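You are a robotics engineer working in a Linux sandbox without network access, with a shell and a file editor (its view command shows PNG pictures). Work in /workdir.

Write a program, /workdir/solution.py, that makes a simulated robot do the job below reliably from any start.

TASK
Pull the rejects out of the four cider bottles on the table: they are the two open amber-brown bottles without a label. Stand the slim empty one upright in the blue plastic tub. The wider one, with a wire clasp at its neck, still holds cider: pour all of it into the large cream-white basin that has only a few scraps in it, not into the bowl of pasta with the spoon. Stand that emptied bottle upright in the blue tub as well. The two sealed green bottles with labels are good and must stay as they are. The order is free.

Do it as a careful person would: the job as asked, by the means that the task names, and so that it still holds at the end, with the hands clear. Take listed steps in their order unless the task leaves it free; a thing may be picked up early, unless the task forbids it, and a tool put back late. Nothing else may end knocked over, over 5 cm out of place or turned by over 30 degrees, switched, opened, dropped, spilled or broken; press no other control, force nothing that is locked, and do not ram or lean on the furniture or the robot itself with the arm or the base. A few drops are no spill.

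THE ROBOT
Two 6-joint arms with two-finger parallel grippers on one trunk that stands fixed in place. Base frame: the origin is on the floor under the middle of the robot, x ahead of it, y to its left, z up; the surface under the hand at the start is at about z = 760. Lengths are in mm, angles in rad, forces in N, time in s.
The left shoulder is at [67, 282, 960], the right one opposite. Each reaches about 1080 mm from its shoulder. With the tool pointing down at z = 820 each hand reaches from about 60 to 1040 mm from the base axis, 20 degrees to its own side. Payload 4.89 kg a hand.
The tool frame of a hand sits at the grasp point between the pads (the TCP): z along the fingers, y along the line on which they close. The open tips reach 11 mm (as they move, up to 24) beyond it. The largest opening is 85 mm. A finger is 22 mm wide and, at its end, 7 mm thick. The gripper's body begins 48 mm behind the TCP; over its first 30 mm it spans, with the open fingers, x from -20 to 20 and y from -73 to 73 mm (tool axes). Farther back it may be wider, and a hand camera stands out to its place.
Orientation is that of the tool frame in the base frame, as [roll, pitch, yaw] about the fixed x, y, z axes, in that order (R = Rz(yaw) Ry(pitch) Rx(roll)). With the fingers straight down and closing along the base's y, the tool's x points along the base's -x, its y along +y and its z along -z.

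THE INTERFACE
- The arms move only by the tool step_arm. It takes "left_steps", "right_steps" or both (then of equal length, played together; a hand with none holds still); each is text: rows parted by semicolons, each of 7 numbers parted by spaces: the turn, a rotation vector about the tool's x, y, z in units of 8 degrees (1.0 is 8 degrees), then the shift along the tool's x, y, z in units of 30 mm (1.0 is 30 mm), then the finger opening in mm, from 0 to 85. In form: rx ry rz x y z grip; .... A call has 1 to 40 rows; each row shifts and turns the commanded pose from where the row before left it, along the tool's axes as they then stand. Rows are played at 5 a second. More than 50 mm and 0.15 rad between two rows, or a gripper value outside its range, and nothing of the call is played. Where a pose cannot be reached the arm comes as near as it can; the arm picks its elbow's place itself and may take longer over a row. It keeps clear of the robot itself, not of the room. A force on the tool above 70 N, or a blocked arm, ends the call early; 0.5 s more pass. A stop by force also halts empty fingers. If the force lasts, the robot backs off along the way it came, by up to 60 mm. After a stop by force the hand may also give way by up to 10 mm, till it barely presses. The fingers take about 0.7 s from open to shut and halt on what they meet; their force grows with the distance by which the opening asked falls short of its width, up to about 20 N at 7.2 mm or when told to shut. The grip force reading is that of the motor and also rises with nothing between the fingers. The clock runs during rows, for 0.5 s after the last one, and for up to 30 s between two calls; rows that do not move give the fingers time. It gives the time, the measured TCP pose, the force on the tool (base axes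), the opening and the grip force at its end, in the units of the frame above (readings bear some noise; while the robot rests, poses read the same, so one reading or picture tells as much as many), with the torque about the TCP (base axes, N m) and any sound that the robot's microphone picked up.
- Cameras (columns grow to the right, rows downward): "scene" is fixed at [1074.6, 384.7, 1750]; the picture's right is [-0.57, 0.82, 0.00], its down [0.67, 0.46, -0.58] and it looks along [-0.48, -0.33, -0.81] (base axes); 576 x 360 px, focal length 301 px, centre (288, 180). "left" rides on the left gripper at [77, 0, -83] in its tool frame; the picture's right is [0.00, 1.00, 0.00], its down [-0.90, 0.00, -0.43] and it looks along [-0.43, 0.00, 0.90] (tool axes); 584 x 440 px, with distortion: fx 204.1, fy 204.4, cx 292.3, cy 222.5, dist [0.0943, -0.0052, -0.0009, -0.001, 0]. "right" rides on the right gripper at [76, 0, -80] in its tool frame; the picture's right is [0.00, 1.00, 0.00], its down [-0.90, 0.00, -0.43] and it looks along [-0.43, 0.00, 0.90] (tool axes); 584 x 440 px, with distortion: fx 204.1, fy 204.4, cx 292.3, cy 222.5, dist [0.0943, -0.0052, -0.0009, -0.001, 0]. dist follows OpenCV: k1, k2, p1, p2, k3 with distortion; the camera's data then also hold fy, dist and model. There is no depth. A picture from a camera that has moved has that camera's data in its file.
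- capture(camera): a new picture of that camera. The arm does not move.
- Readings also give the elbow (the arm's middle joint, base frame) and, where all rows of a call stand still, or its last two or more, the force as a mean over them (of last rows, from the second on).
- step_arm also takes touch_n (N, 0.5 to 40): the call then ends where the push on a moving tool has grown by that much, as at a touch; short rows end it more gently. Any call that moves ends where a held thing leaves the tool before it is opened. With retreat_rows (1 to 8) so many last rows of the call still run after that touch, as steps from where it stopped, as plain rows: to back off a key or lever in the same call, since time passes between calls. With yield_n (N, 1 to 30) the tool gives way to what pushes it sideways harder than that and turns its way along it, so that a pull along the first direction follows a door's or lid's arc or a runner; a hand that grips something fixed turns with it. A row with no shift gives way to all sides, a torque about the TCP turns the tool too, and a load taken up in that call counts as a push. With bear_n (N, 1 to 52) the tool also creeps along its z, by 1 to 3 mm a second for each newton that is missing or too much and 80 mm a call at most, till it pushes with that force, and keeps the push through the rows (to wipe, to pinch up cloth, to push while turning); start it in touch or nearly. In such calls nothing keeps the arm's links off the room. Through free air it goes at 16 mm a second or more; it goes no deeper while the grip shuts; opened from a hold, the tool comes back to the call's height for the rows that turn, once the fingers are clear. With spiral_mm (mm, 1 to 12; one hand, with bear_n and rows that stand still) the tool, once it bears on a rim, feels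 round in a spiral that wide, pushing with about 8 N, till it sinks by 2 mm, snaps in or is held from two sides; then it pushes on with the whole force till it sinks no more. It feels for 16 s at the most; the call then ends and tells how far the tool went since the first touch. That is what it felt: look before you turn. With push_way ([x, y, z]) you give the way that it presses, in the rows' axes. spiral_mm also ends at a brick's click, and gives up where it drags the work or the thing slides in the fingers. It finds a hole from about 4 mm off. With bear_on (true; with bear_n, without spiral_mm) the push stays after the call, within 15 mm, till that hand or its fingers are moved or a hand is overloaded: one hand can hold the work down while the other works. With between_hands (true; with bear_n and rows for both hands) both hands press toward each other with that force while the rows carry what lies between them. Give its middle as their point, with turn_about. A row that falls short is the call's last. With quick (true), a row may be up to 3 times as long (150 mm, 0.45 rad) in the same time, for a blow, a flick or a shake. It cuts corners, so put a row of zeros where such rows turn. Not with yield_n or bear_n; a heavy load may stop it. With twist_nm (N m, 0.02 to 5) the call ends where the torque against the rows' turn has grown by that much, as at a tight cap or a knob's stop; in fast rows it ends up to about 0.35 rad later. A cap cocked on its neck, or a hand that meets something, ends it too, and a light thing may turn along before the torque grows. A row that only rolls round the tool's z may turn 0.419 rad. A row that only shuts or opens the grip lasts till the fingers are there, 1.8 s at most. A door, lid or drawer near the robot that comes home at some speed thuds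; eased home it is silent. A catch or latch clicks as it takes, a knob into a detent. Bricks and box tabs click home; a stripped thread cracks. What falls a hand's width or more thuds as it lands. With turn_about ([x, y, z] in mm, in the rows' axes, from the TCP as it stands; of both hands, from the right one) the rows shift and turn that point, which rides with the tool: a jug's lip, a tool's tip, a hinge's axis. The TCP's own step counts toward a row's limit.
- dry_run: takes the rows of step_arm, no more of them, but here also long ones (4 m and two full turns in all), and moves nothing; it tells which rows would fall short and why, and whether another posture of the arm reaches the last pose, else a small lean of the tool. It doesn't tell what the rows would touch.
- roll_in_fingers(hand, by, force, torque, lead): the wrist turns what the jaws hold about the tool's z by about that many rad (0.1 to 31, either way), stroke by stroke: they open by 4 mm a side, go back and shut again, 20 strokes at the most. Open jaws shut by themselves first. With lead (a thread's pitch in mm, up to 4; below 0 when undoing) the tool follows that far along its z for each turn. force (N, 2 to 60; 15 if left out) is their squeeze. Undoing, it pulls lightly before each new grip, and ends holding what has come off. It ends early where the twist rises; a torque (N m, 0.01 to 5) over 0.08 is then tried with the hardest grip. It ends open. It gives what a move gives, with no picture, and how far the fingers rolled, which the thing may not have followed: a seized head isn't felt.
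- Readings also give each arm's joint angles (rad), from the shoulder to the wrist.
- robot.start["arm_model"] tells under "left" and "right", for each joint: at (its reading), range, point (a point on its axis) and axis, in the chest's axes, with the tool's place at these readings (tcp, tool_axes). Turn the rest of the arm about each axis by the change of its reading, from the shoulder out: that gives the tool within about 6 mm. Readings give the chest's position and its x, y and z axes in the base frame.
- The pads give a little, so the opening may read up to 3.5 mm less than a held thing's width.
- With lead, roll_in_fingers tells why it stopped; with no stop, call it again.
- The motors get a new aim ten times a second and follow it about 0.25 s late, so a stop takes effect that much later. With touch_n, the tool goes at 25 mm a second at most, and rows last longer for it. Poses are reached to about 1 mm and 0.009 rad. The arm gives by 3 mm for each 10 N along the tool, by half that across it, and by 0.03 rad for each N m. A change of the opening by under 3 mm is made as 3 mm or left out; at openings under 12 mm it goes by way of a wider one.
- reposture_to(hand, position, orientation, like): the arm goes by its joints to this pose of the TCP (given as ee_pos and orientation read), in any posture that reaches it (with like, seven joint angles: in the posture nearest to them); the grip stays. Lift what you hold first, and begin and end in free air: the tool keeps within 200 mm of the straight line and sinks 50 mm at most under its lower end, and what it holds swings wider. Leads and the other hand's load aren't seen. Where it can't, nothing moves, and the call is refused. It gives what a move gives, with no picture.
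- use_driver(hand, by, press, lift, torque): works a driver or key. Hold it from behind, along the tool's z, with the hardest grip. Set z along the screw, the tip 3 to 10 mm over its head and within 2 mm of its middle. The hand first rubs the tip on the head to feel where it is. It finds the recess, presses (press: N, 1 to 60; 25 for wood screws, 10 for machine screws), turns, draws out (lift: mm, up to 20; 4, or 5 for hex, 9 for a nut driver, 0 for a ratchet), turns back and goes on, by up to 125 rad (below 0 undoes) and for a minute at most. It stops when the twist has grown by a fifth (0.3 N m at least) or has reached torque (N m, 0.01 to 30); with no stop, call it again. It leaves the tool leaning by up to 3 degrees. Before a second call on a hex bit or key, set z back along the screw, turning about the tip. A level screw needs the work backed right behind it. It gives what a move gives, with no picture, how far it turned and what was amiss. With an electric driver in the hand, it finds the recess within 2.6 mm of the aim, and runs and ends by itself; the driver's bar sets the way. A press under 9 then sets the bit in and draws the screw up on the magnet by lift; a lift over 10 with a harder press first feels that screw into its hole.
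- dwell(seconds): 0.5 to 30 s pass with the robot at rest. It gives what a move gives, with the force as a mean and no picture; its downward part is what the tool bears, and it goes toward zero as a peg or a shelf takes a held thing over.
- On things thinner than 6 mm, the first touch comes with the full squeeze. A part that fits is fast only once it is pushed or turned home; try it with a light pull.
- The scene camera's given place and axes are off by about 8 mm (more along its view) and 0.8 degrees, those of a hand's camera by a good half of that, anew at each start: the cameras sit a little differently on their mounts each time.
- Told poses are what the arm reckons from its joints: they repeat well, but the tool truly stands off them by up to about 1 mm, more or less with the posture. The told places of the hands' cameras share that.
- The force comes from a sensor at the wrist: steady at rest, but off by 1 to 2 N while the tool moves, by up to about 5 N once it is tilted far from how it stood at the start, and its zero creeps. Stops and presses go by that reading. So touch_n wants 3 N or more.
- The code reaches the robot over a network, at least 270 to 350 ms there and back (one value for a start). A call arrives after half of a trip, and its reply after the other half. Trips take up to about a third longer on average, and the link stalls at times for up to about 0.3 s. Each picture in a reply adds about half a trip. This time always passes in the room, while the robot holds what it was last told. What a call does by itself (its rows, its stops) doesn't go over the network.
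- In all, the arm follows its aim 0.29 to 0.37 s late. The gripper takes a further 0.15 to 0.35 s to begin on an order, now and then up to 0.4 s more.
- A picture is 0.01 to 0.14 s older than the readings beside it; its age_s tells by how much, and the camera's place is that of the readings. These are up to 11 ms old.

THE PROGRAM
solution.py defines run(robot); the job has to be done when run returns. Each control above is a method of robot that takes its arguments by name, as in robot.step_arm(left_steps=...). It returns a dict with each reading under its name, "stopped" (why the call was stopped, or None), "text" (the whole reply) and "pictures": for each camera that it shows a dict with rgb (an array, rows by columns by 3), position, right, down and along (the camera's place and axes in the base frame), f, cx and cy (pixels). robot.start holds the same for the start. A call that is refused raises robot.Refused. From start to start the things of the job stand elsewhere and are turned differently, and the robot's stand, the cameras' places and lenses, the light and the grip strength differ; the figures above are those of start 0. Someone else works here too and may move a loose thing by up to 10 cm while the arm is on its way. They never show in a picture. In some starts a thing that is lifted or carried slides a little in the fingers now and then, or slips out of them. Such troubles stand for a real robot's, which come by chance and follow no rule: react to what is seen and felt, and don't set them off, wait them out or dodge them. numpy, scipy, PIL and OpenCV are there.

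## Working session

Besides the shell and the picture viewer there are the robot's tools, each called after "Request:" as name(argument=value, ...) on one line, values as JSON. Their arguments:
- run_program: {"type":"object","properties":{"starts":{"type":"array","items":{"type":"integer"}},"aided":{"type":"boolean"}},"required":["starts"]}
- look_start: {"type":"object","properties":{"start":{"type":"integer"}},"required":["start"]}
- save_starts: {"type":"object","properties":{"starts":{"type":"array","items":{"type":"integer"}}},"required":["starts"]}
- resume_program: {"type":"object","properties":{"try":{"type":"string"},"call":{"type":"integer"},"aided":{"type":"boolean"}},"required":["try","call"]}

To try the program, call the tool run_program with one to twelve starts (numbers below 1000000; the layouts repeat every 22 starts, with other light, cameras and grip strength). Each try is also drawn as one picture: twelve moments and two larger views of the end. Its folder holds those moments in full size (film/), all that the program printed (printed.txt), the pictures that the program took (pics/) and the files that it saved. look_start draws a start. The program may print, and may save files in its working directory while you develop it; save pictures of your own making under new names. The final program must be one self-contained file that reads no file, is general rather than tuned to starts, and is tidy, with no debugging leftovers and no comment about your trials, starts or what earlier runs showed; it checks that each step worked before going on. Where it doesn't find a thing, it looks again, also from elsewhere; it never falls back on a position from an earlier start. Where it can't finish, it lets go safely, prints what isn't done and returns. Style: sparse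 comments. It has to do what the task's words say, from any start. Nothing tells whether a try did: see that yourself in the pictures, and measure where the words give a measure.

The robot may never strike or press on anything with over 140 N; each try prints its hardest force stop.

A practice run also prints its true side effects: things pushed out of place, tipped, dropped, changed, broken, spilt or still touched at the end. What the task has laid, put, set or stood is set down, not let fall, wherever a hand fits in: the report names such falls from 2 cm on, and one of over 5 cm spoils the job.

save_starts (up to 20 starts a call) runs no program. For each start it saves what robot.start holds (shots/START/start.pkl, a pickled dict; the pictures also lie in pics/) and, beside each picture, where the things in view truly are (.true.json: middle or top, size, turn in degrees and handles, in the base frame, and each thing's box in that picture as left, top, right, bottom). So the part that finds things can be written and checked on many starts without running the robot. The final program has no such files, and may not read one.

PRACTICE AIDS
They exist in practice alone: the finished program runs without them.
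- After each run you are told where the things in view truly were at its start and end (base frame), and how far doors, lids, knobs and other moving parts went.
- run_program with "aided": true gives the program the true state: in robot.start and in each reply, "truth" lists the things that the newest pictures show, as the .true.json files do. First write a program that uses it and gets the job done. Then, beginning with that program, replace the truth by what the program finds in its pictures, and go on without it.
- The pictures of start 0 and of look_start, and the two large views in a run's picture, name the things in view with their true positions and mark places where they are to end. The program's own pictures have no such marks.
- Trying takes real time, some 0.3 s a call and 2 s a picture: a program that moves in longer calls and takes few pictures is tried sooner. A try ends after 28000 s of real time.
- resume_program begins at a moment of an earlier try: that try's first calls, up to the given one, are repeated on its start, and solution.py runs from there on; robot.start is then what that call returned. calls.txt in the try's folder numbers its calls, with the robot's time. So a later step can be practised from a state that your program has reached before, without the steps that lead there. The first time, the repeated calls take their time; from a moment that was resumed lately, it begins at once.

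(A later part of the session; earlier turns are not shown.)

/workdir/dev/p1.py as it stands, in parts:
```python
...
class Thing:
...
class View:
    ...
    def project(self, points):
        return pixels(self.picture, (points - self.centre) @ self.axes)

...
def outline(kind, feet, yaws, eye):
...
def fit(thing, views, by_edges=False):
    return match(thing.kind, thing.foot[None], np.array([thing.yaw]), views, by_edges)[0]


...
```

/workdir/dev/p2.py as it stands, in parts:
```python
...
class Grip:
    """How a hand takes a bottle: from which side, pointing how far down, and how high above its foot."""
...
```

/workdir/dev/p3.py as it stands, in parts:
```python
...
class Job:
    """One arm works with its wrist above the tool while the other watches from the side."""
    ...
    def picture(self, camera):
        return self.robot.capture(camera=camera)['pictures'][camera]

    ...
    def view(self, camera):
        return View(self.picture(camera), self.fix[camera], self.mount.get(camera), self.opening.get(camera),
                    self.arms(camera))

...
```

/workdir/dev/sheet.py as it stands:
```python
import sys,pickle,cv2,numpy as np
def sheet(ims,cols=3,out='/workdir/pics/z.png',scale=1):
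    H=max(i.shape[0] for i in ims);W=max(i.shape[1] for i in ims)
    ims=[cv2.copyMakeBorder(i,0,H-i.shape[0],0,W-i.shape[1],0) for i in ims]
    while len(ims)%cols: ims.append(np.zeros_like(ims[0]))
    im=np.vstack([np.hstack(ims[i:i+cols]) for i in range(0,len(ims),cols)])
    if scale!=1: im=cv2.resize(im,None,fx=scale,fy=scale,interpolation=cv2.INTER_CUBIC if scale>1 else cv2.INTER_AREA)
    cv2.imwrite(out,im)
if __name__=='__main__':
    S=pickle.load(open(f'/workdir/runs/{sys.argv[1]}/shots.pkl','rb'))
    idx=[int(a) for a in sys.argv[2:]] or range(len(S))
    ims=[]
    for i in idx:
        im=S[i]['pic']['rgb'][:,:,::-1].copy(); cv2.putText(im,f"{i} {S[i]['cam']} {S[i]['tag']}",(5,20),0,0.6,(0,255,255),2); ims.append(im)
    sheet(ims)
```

```bash
cd /workdir/runs; cat 009_start1/printed.txt | cut -c1-220
```

```text
#1 t=2.5 step_ first_look r p=[679.4, -219.9, 1259.4] F=[0.1, -1.5, -0.7] T=[0.23, -0.05, 0.13] w=85.0 0.1  
      TRUE slim [896.0, -8.0, 879.0] yaw 114.0 tilt 0
      TRUE tub [609.0, 49.0, 808.0] yaw -16.0 tilt 0
      TRUE wide [944.0, 288.0, 885.0] yaw -90.0 tilt 0
      TRUE basin [614.0, -297.0, 811.0] yaw 0.0 tilt 0
#2 shot 0 right first_look
#3 t=7.2 step_ first_look r p=[519.7, -639.3, 1280.0] F=[0.7, 0.2, -1.3] T=[0.05, 0.05, 0.03] w=85.0 0.0  
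#4 shot 1 right first_look
#5 t=12.6 repos reposture<work_with r p=[519.9, -639.7, 1279.6] F=[1.4, 0.7, -0.9] T=[-0.05, 0.17, 0.05] w=85.0 0.0  
#6 shot 2 left first_look
#7 t=16.2 step_ first_look l p=[611.0, 0.8, 1197.8] F=[1.4, -1.8, -0.7] T=[0.17, 0.0, 0.22] w=85.0 0.1  
#8 shot 3 left first_look
   things basin(613,-296 0.68) pasta(873,451 0.55) tub(610,48,163d 0.86) spoon(844,444,283d 0.53) green 1(860,142 0.46) green 2(924,-116 0.42) slim(898,-8 0.70) wide(948,286 0.48)
#9 shot 4 scene first_look
#10 t=38.7 step_ travel<pick l p=[809.6, 276.7, 1115.4] F=[2.3, -3.1, -0.5] T=[0.2, -0.04, 0.49] w=85.0 0.1  
#11 shot 5 scene all_views<pick
#12 shot 6 right all_views<pick
#13 shot 7 left all_views<pick
#14 t=43.5 step_ close_in<g l p=[862.8, 280.2, 1006.6] F=[1.9, -2.7, 0.2] T=[0.17, 0.05, 0.42] w=85.0 0.1  
#15 shot 8 left close_in<g
#16 t=46.1 step_ close_in<g l p=[946.4, 286.5, 985.8] F=[1.9, -2.7, 0.0] T=[0.17, 0.01, 0.42] w=85.0 0.0  
#17 shot 9 left close_in<g
#18 t=48.0 step_ close_in<g l p=[945.7, 286.3, 991.5] F=[2.3, -2.4, -1.1] T=[0.16, -0.11, 0.4] w=85.0 0.0  
#19 t=53.3 step_ close_in<g l p=[945.9, 286.0, 906.3] F=[2.3, -2.3, -0.2] T=[0.16, 0.01, 0.39] w=85.0 0.0  
   grip Grip(hand='left', kind='wide', yaw=np.float64(3.4348877154842636), pitch=20.0, height=146.0) [946.2 286.  760. ]
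#20 t=55.8 step_ pick l p=[946.3, 286.7, 906.7] F=[1.1, -0.3, 2.4] T=[0.15, 0.11, 0.39] w=79.6 44.0  
      TRUE wide [944.0, 287.0, 885.0] yaw -91.0 tilt 0
#21 t=59.3 step_ pick l p=[946.0, 286.2, 1005.9] F=[2.4, -2.8, -7.6] T=[0.18, -0.08, 0.43] w=79.6 43.5  
      TRUE wide held off [-2.  0. -2.] along -1 tilt 0 vs 0
#22 t=68.9 step_ travel<pour l p=[527.4, -238.2, 1073.6] F=[1.7, -1.6, -8.0] T=[-0.04, -0.05, 0.02] w=79.6 43.5  
      TRUE wide held off [-1.  0. -2.] along -1 tilt 0 vs 0
#23 t=71.0 step_ travel<pour l p=[499.6, -295.8, 1051.2] F=[1.8, -1.5, -7.5] T=[0.0, 0.01, -0.04] w=79.6 43.5  
      TRUE wide held off [-1. -1. -2.] along -0 tilt 0 vs 0
#24 shot 10 scene all_views<pour
#25 shot 11 right all_views<pour
#26 t=74.2 dwell weigh<pour l p=[499.9, -296.0, 1050.9] F=[2.0, -1.5, -7.6] T=[0.0, 0.01, -0.06] w=79.6 43.4  
      TRUE wide held off [-1.  0. -1.] along -1 tilt 0 vs 0
#27 t=78.2 step_ tilt<pour l p=[531.4, -359.9, 1013.9] F=[1.6, -1.4, -7.6] T=[0.11, -0.29, -0.09] w=79.6 43.3  
      TRUE wide held off [-1.  1. -1.] along -1 tilt 44 vs 45
#28 shot 12 scene all_views<pour
#29 shot 13 right all_views<pour
#30 t=89.0 step_ tilt<pour l p=[509.7, -375.7, 961.5] F=[1.6, -2.1, -6.8] T=[0.02, -0.31, -0.09] w=79.6 43.8  
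      TRUE wide held off [-2. -0. -1.] along -1 tilt 104 vs 104
#31 t=94.8 step_ tilt<pour l p=[537.2, -355.4, 997.0] F=[2.5, -2.2, -5.7] T=[-0.08, -0.33, -0.15] w=79.6 43.3  
      TRUE wide held off [-2. -0. -1.] along -1 tilt 140 vs 140
#32 t=97.7 dwell weigh<pour l p=[537.1, -355.6, 997.0] F=[2.6, -2.3, -5.9] T=[-0.11, -0.35, -0.17] w=79.6 44.1  
      TRUE wide held off [-2.  0. -1.] along -1 tilt 140 vs 140
#33 t=100.1 dwell weigh<pour l p=[537.1, -355.6, 997.0] F=[2.4, -2.5, -5.8] T=[-0.1, -0.33, -0.13] w=79.6 43.7  
#34 t=102.5 dwell weigh<pour l p=[537.1, -355.6, 997.0] F=[2.6, -2.3, -5.9] T=[-0.1, -0.34, -0.16] w=79.6 43.3  
      TRUE wide held off [-2.  1. -1.] along -2 tilt 140 vs 140
#35 t=110.8 step_ tilt<pour l p=[498.8, -295.8, 1051.6] F=[1.1, -2.3, -6.3] T=[-0.02, -0.09, 0.1] w=79.6 43.4  
      TRUE wide held off [-1. -1. -2.] along -1 tilt 0 vs 0
#36 t=112.3 dwell weigh<pour l p=[499.1, -296.1, 1051.7] F=[1.3, -2.3, -6.0] T=[-0.01, -0.06, 0.08] w=79.6 43.3  
      TRUE wide held off [-1.  0. -1.] along -1 tilt 0 vs 0
   poured 1.6 (np.float64(-52.31760894831104), 1, 0)
#37 t=120.0 step_ travel<stand l p=[655.3, 34.3, 1053.6] F=[2.0, -2.7, -6.1] T=[0.07, -0.08, 0.21] w=79.6 43.5  
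      TRUE wide held off [-1. -1. -2.] along -1 tilt 0 vs 0
#38 shot 14 scene all_views<stand
#39 shot 15 right all_views<stand
#40 t=130.1 step_ stand l p=[658.2, 34.0, 913.5] F=[2.0, -2.8, -4.3] T=[0.11, 0.08, 0.21] w=79.6 43.5 stopped in row 28 (left hand): the force on the tool changed by as much as was asked; the commanded pose now lies on t
      TRUE tub [609.0, 49.0, 807.0] yaw -16.0 tilt 0
      TRUE wide held off [-1. -0. -1.] along -0 tilt 0 vs 0
#41 t=131.8 step_ set_fingers<stand l p=[658.2, 34.0, 913.7] F=[2.1, -2.3, -0.9] T=[0.06, -0.05, 0.14] w=85.0 0.1  
      TRUE wide [659.0, 35.0, 891.0] yaw -128.0 tilt 0
#42 t=134.3 step_ stand l p=[657.6, 34.0, 948.4] F=[1.9, -2.3, -1.2] T=[0.04, -0.09, 0.15] w=85.0 0.0  
#43 t=136.6 step_ stand l p=[656.0, 33.9, 1072.2] F=[1.7, -2.4, -0.9] T=[0.07, -0.07, 0.18] w=85.0 0.1  
#44 t=140.2 step_ travel<pick l p=[781.2, 68.2, 1174.7] F=[2.5, -2.7, -0.8] T=[-0.05, -0.16, 0.18] w=56.6 0.1  
#45 shot 16 scene all_views<pick
#46 shot 17 right all_views<pick
#47 shot 18 left all_views<pick
#48 t=145.1 step_ close_in<g l p=[827.2, 38.5, 1065.8] F=[2.7, -2.9, -0.2] T=[0.0, -0.09, 0.19] w=56.6 0.1  
#49 shot 19 left close_in<g
#50 t=147.8 step_ close_in<g l p=[899.4, -10.5, 1044.2] F=[2.0, -3.1, -1.1] T=[-0.06, -0.19, 0.27] w=56.6 0.1  
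#51 shot 20 left close_in<g
#52 t=149.7 step_ close_in<g l p=[898.5, -11.3, 1050.0] F=[2.5, -2.9, -1.2] T=[-0.07, -0.21, 0.2] w=56.6 0.1  
#53 t=155.0 step_ close_in<g l p=[898.9, -11.3, 964.9] F=[2.5, -2.9, -0.2] T=[0.01, -0.07, 0.21] w=56.6 0.0  
   grip Grip(hand='left', kind='slim', yaw=np.float64(-33.03827427176175), pitch=0.0, height=205.0) [898.6 -10.9 760. ]
#54 t=157.0 step_ pick l p=[898.9, -11.2, 964.8] F=[2.5, -2.4, 0.0] T=[0.02, -0.11, 0.23] w=26.1 44.0  
      TRUE slim [896.0, -9.0, 879.0] yaw 115.0 tilt 0
#55 t=160.3 step_ pick l p=[898.9, -11.1, 1065.0] F=[2.2, -3.4, -3.6] T=[-0.05, -0.19, 0.29] w=26.1 43.7  
      TRUE slim held off [-0. -0. -4.] along -0 tilt 0 vs 0
#56 t=169.8 step_ travel<stand l p=[562.5, 62.4, 1109.7] F=[2.1, -2.7, -3.1] T=[-0.03, -0.14, 0.19] w=26.1 43.6  
      TRUE slim held off [ 0. -0. -5.] along 0 tilt 0 vs 0
#57 shot 21 scene all_views<stand
#58 shot 22 right all_views<stand
#59 t=180.2 step_ stand l p=[563.5, 63.0, 971.6] F=[3.3, -2.9, -1.1] T=[-0.08, -0.22, 0.14] w=26.1 43.4 stopped in row 29 (left hand): the force on the tool changed by as much as was asked; the commanded pose now lies on
      TRUE slim held off [ 0. -0. -4.] along 0 tilt 0 vs 0
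      TRUE tub [614.0, 48.0, 807.0] yaw -16.0 tilt 0
      TRUE wide [663.0, 33.0, 891.0] yaw -128.0 tilt 0
#60 t=182.0 step_ set_fingers<stand l p=[562.9, 63.3, 971.9] F=[2.4, -3.0, -0.4] T=[-0.01, -0.11, 0.21] w=56.6 0.0  
      TRUE slim [562.0, 65.0, 885.0] yaw 112.0 tilt 0
      TRUE tub [615.0, 48.0, 807.0] yaw -16.0 tilt 0
      TRUE wide [664.0, 33.0, 891.0] yaw -128.0 tilt 0
#61 t=184.4 step_ stand l p=[562.6, 63.6, 1006.3] F=[2.7, -2.7, -1.3] T=[-0.09, -0.2, 0.14] w=56.6 0.0  
#62 t=186.7 step_ stand l p=[562.8, 62.6, 1131.3] F=[2.3, -3.2, -0.9] T=[-0.06, -0.17, 0.22] w=56.6 0.1  
#63 t=190.7 step_ travel l p=[559.3, 280.1, 1249.4] F=[1.2, -1.8, -0.9] T=[0.22, 0.0, 0.22] w=56.6 0.0  
#64 shot 23 scene all_views
#65 shot 24 right all_views
#66 shot 25 left all_views
Done.
real 816
```

```bash
cd /workdir/runs; grep -n "again\|things\|grip G" 009_start13/printed.txt | cut -c1-200; grep -A12 "^#1[0-9] t.*close_in" 009_start13/printed.txt | cut -c1-160 | head -30; cat 009_start12/calls.txt | tail -3 | cut -c1-600; ls 009_start12 009_start12/film
```

```text
13:   things basin(658,-243 0.68) pasta(921,457 0.59) tub(647,80,102d 0.87) spoon(894,452,281d 0.61) green 1(923,108 0.48) green 2(899,-117 0.43) slim(877,1 0.73) wide(1112,466 0.42)
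23:   grip Grip(hand='left', kind='wide', yaw=np.float64(2.527484580323581), pitch=0.0, height=140.0) [1108.2  463.1  760. ]
26:Looking again: the wide bottle is not between the fingers
35:   grip Grip(hand='left', kind='wide', yaw=np.float64(2.356702812928515), pitch=0.0, height=146.0) [1107.6  463.   760. ]
38:Looking again: the wide bottle is not between the fingers
47:   grip Grip(hand='left', kind='wide', yaw=np.float64(2.348205747956539), pitch=0.0, height=146.0) [1109.3  463.   760. ]
50:Looking again: the wide bottle is not between the fingers
59:   grip Grip(hand='left', kind='wide', yaw=np.float64(2.3451646329112865), pitch=0.0, height=146.0) [1107.8  463.1  760. ]
62:Looking again: the wide bottle is not between the fingers
71:   grip Grip(hand='left', kind='wide', yaw=np.float64(2.3556850866371755), pitch=0.0, height=146.0) [1109.3  463.   760. ]
74:Looking again: the wide bottle is not between the fingers
83:   grip Grip(hand='left', kind='wide', yaw=np.float64(2.3451229167381222), pitch=0.0, height=146.0) [1107.6  463.1  760. ]
86:Looking again: the wide bottle is not between the fingers
95:   grip Grip(hand='left', kind='wide', yaw=np.float64(2.3583543844486283), pitch=0.0, height=146.0) [1110.8  463.1  760. ]
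98:Looking again: the wide bottle is not between the fingers
107:   grip Grip(hand='left', kind='wide', yaw=np.float64(2.3498010247377947), pitch=0.0, height=146.0) [1108.1  463.   760. ]
110:Looking again: the wide bottle is not between the fingers
119:   grip Grip(hand='left', kind='wide', yaw=np.float64(2.3492916964392188), pitch=0.0, height=146.0) [1108.  463.  760.]
122:Looking again: the wide bottle is not between the fingers
131:   grip Grip(hand='left', kind='wide', yaw=np.float64(2.3499117143088535), pitch=0.0, height=146.0) [1108.6  463.   760. ]
134:Looking again: the wide bottle is not between the fingers
143:   grip Grip(hand='left', kind='wide', yaw=np.float64(2.3469924253424725), pitch=0.0, height=146.0) [1108.3  463.   760. ]
146:Looking again: the wide bottle is not between the fingers
155:   grip Grip(hand='left', kind='wide', yaw=np.float64(2.3474719035949905), pitch=0.0, height=146.0) [1108.5  463.2  760. ]
158:Looking again: the wide bottle is not between the fingers
167:   grip Grip(hand='left', kind='wide', yaw=np.float64(2.3611226960605034), pitch=0.0, height=146.0) [1108.9  463.1  760. ]
170:Looking again: the wide bottle is not between the fingers
181:   grip Grip(hand='left', kind='wide', yaw=np.float64(2.3548739580659728), pitch=0.0, height=146.0) [1106.8  462.9  760. ]
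#14 t=44.0 step_ close_in<g l p=[1027.1, 462.6, 1000.2] F=[-1.8, 6.0, 0.7] T=[0.08, 0.2, -0.86] w=85.2 0.0  
#15 shot 8 left close_in<g
#16 t=46.7 step_ close_in<g l p=[1107.9, 462.7, 979.8] F=[-1.3, 5.7, 0.8] T=[0.06, 0.21, -0.82] w=85.2 0.0  
#17 shot 9 left close_in<g
   grip Grip(hand='left', kind='wide', yaw=np.float64(2.527484580323581), pitch=0.0, height=140.0) [1108.2  463.1  760. ]
#18 t=48.5 step_ set_fingers<pick l p=[1107.9, 462.8, 979.7] F=[-1.5, 6.1, 0.9] T=[0.07, 0.22, -0.89] w=85.2 0.0  
#19 t=52.5 step_ pick l p=[968.2, 457.4, 1109.1] F=[-1.5, 5.9, 0.4] T=[0.08, 0.15, -0.88] w=85.2 0.1  
Looking again: the wide bottle is not between the fingers
#20 t=55.2 step_ travel<pick l p=[968.2, 457.5, 1116.4] F=[-1.1, 6.4, -0.1] T=[0.07, 0.1, -0.94] w=85.2 0.0  
#21 shot 10 scene all_views<pick
#22 shot 11 right all_views<pick
#23 shot 12 left all_views<pick
#24 t=60.2 step_ close_in<g l p=[1023.3, 458.9, 1006.3] F=[-1.5, 5.7, 1.1] T=[0.08, 0.27, -0.84] w=85.2 0.0  
#25 shot 13 left close_in<g
#26 t=62.8 step_ close_in<g l p=[1107.7, 463.8, 986.0] F=[-1.7, 5.4, 0.5] T=[0.08, 0.19, -0.8] w=85.2 0.1  
19 53.9 s step_arm
20 56.4 s step_arm
21 59.6 s step_arm
009_start12:
calls.txt
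film
film.png
pics
printed.txt
shots.pkl
solution.py

009_start12/film:
00_0s.png
01_7s.png
02_12s.png
03_12s.png
04_33s.png
05_40s.png
06_40s.png
07_47s.png
08_54s.png
09_54s.png
10_60s.png
11_60s.png
```

View /workdir/runs/009_start1/film.png

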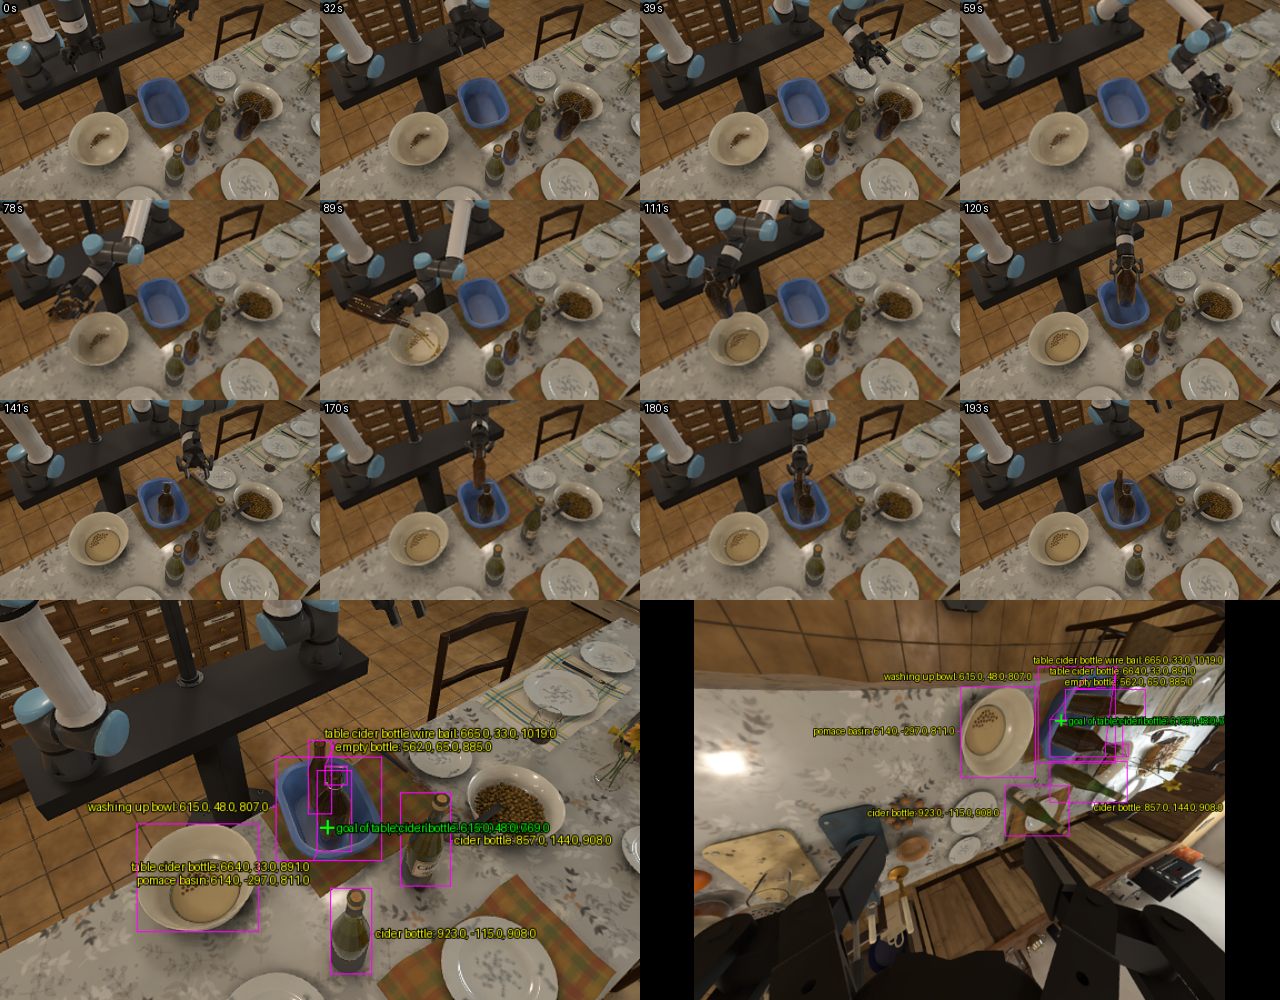

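```bash
cd /workdir/dev; cat > ld.py <<'E'
import pickle
def shots(run): return pickle.load(open(f'/workdir/runs/{run}/shots.pkl','rb'))
def job_at(sh):
    j=Job.__new__(Job); j.reading=sh['reply']; j.mount=sh['mount']; j.fix=sh['fix']; j.opening=sh['opening']; j.hand=sh['hand']
    j.grip=sh['grip'] and Grip(**sh['grip']); j.things={k:Thing(*v) for k,v in sh['things'].items()}; j.picture=lambda cam: sh['pic']
    return j
def view_at(sh): return job_at(sh).view(sh['cam'])
SHORT = {'table cider bottle': 'wide', 'empty bottle': 'slim', 'cider bottle': 'green', 'pomace basin': 'basin', 'washing up bowl': 'tub'}
def true_at(sh): return {SHORT[t['name']]:np.array(t['centre']) for t in sh['truth'] or [] if t['name'] in SHORT}
def draw(v,things=(),tint=None):
    im=v.picture['rgb'][:,:,::-1].copy() if tint is None else cv2.cvtColor((v.tints[tint]*255).astype(np.uint8),cv2.COLOR_GRAY2BGR)
    im[v.clear==0,2]=110
    for t in things:
        p,n,e=outline(t.kind,t.foot[None],np.array([t.yaw]),v.centre)
        for u in v.project(p[0][e[0]]): cv2.circle(im,tuple((u+.5).astype(int)),1,(0,255,255),-1)
    return im
E
cat > t1.py <<'E'
exec(open('p1.py').read()+open('p2.py').read()+open('p3.py').read()+open('ld.py').read())
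from sheet import sheet
import glob
S=shots('009_start13'); ims=[]
for i in (8,9):
    v=view_at(S[i]); t=Thing('wide',np.array([1107,463,760.])); print(fit(t,[v]),fit(t,[v],True))
    ims+=[draw(v,[t]),draw(v,[t],'amber')]
f=glob.glob('../runs/009_start1/film/05*')[0]; im=cv2.imread(f); print(im.shape)
H,W=im.shape[:2]
ims.append(cv2.resize(im[int(H*.4):int(H*.95),:int(W*.55)],(584,440),interpolation=cv2.INTER_CUBIC))
im=cv2.imread(glob.glob('../runs/009_start12/film/11*')[0]); ims.append(cv2.resize(im,(584,365)))
sheet(ims,3)
E
python3 t1.py
```

```text
0.3273014886038644 0.5682605743408203
0.1825053024291992 0.5005923843383789
(400, 640, 3)
```

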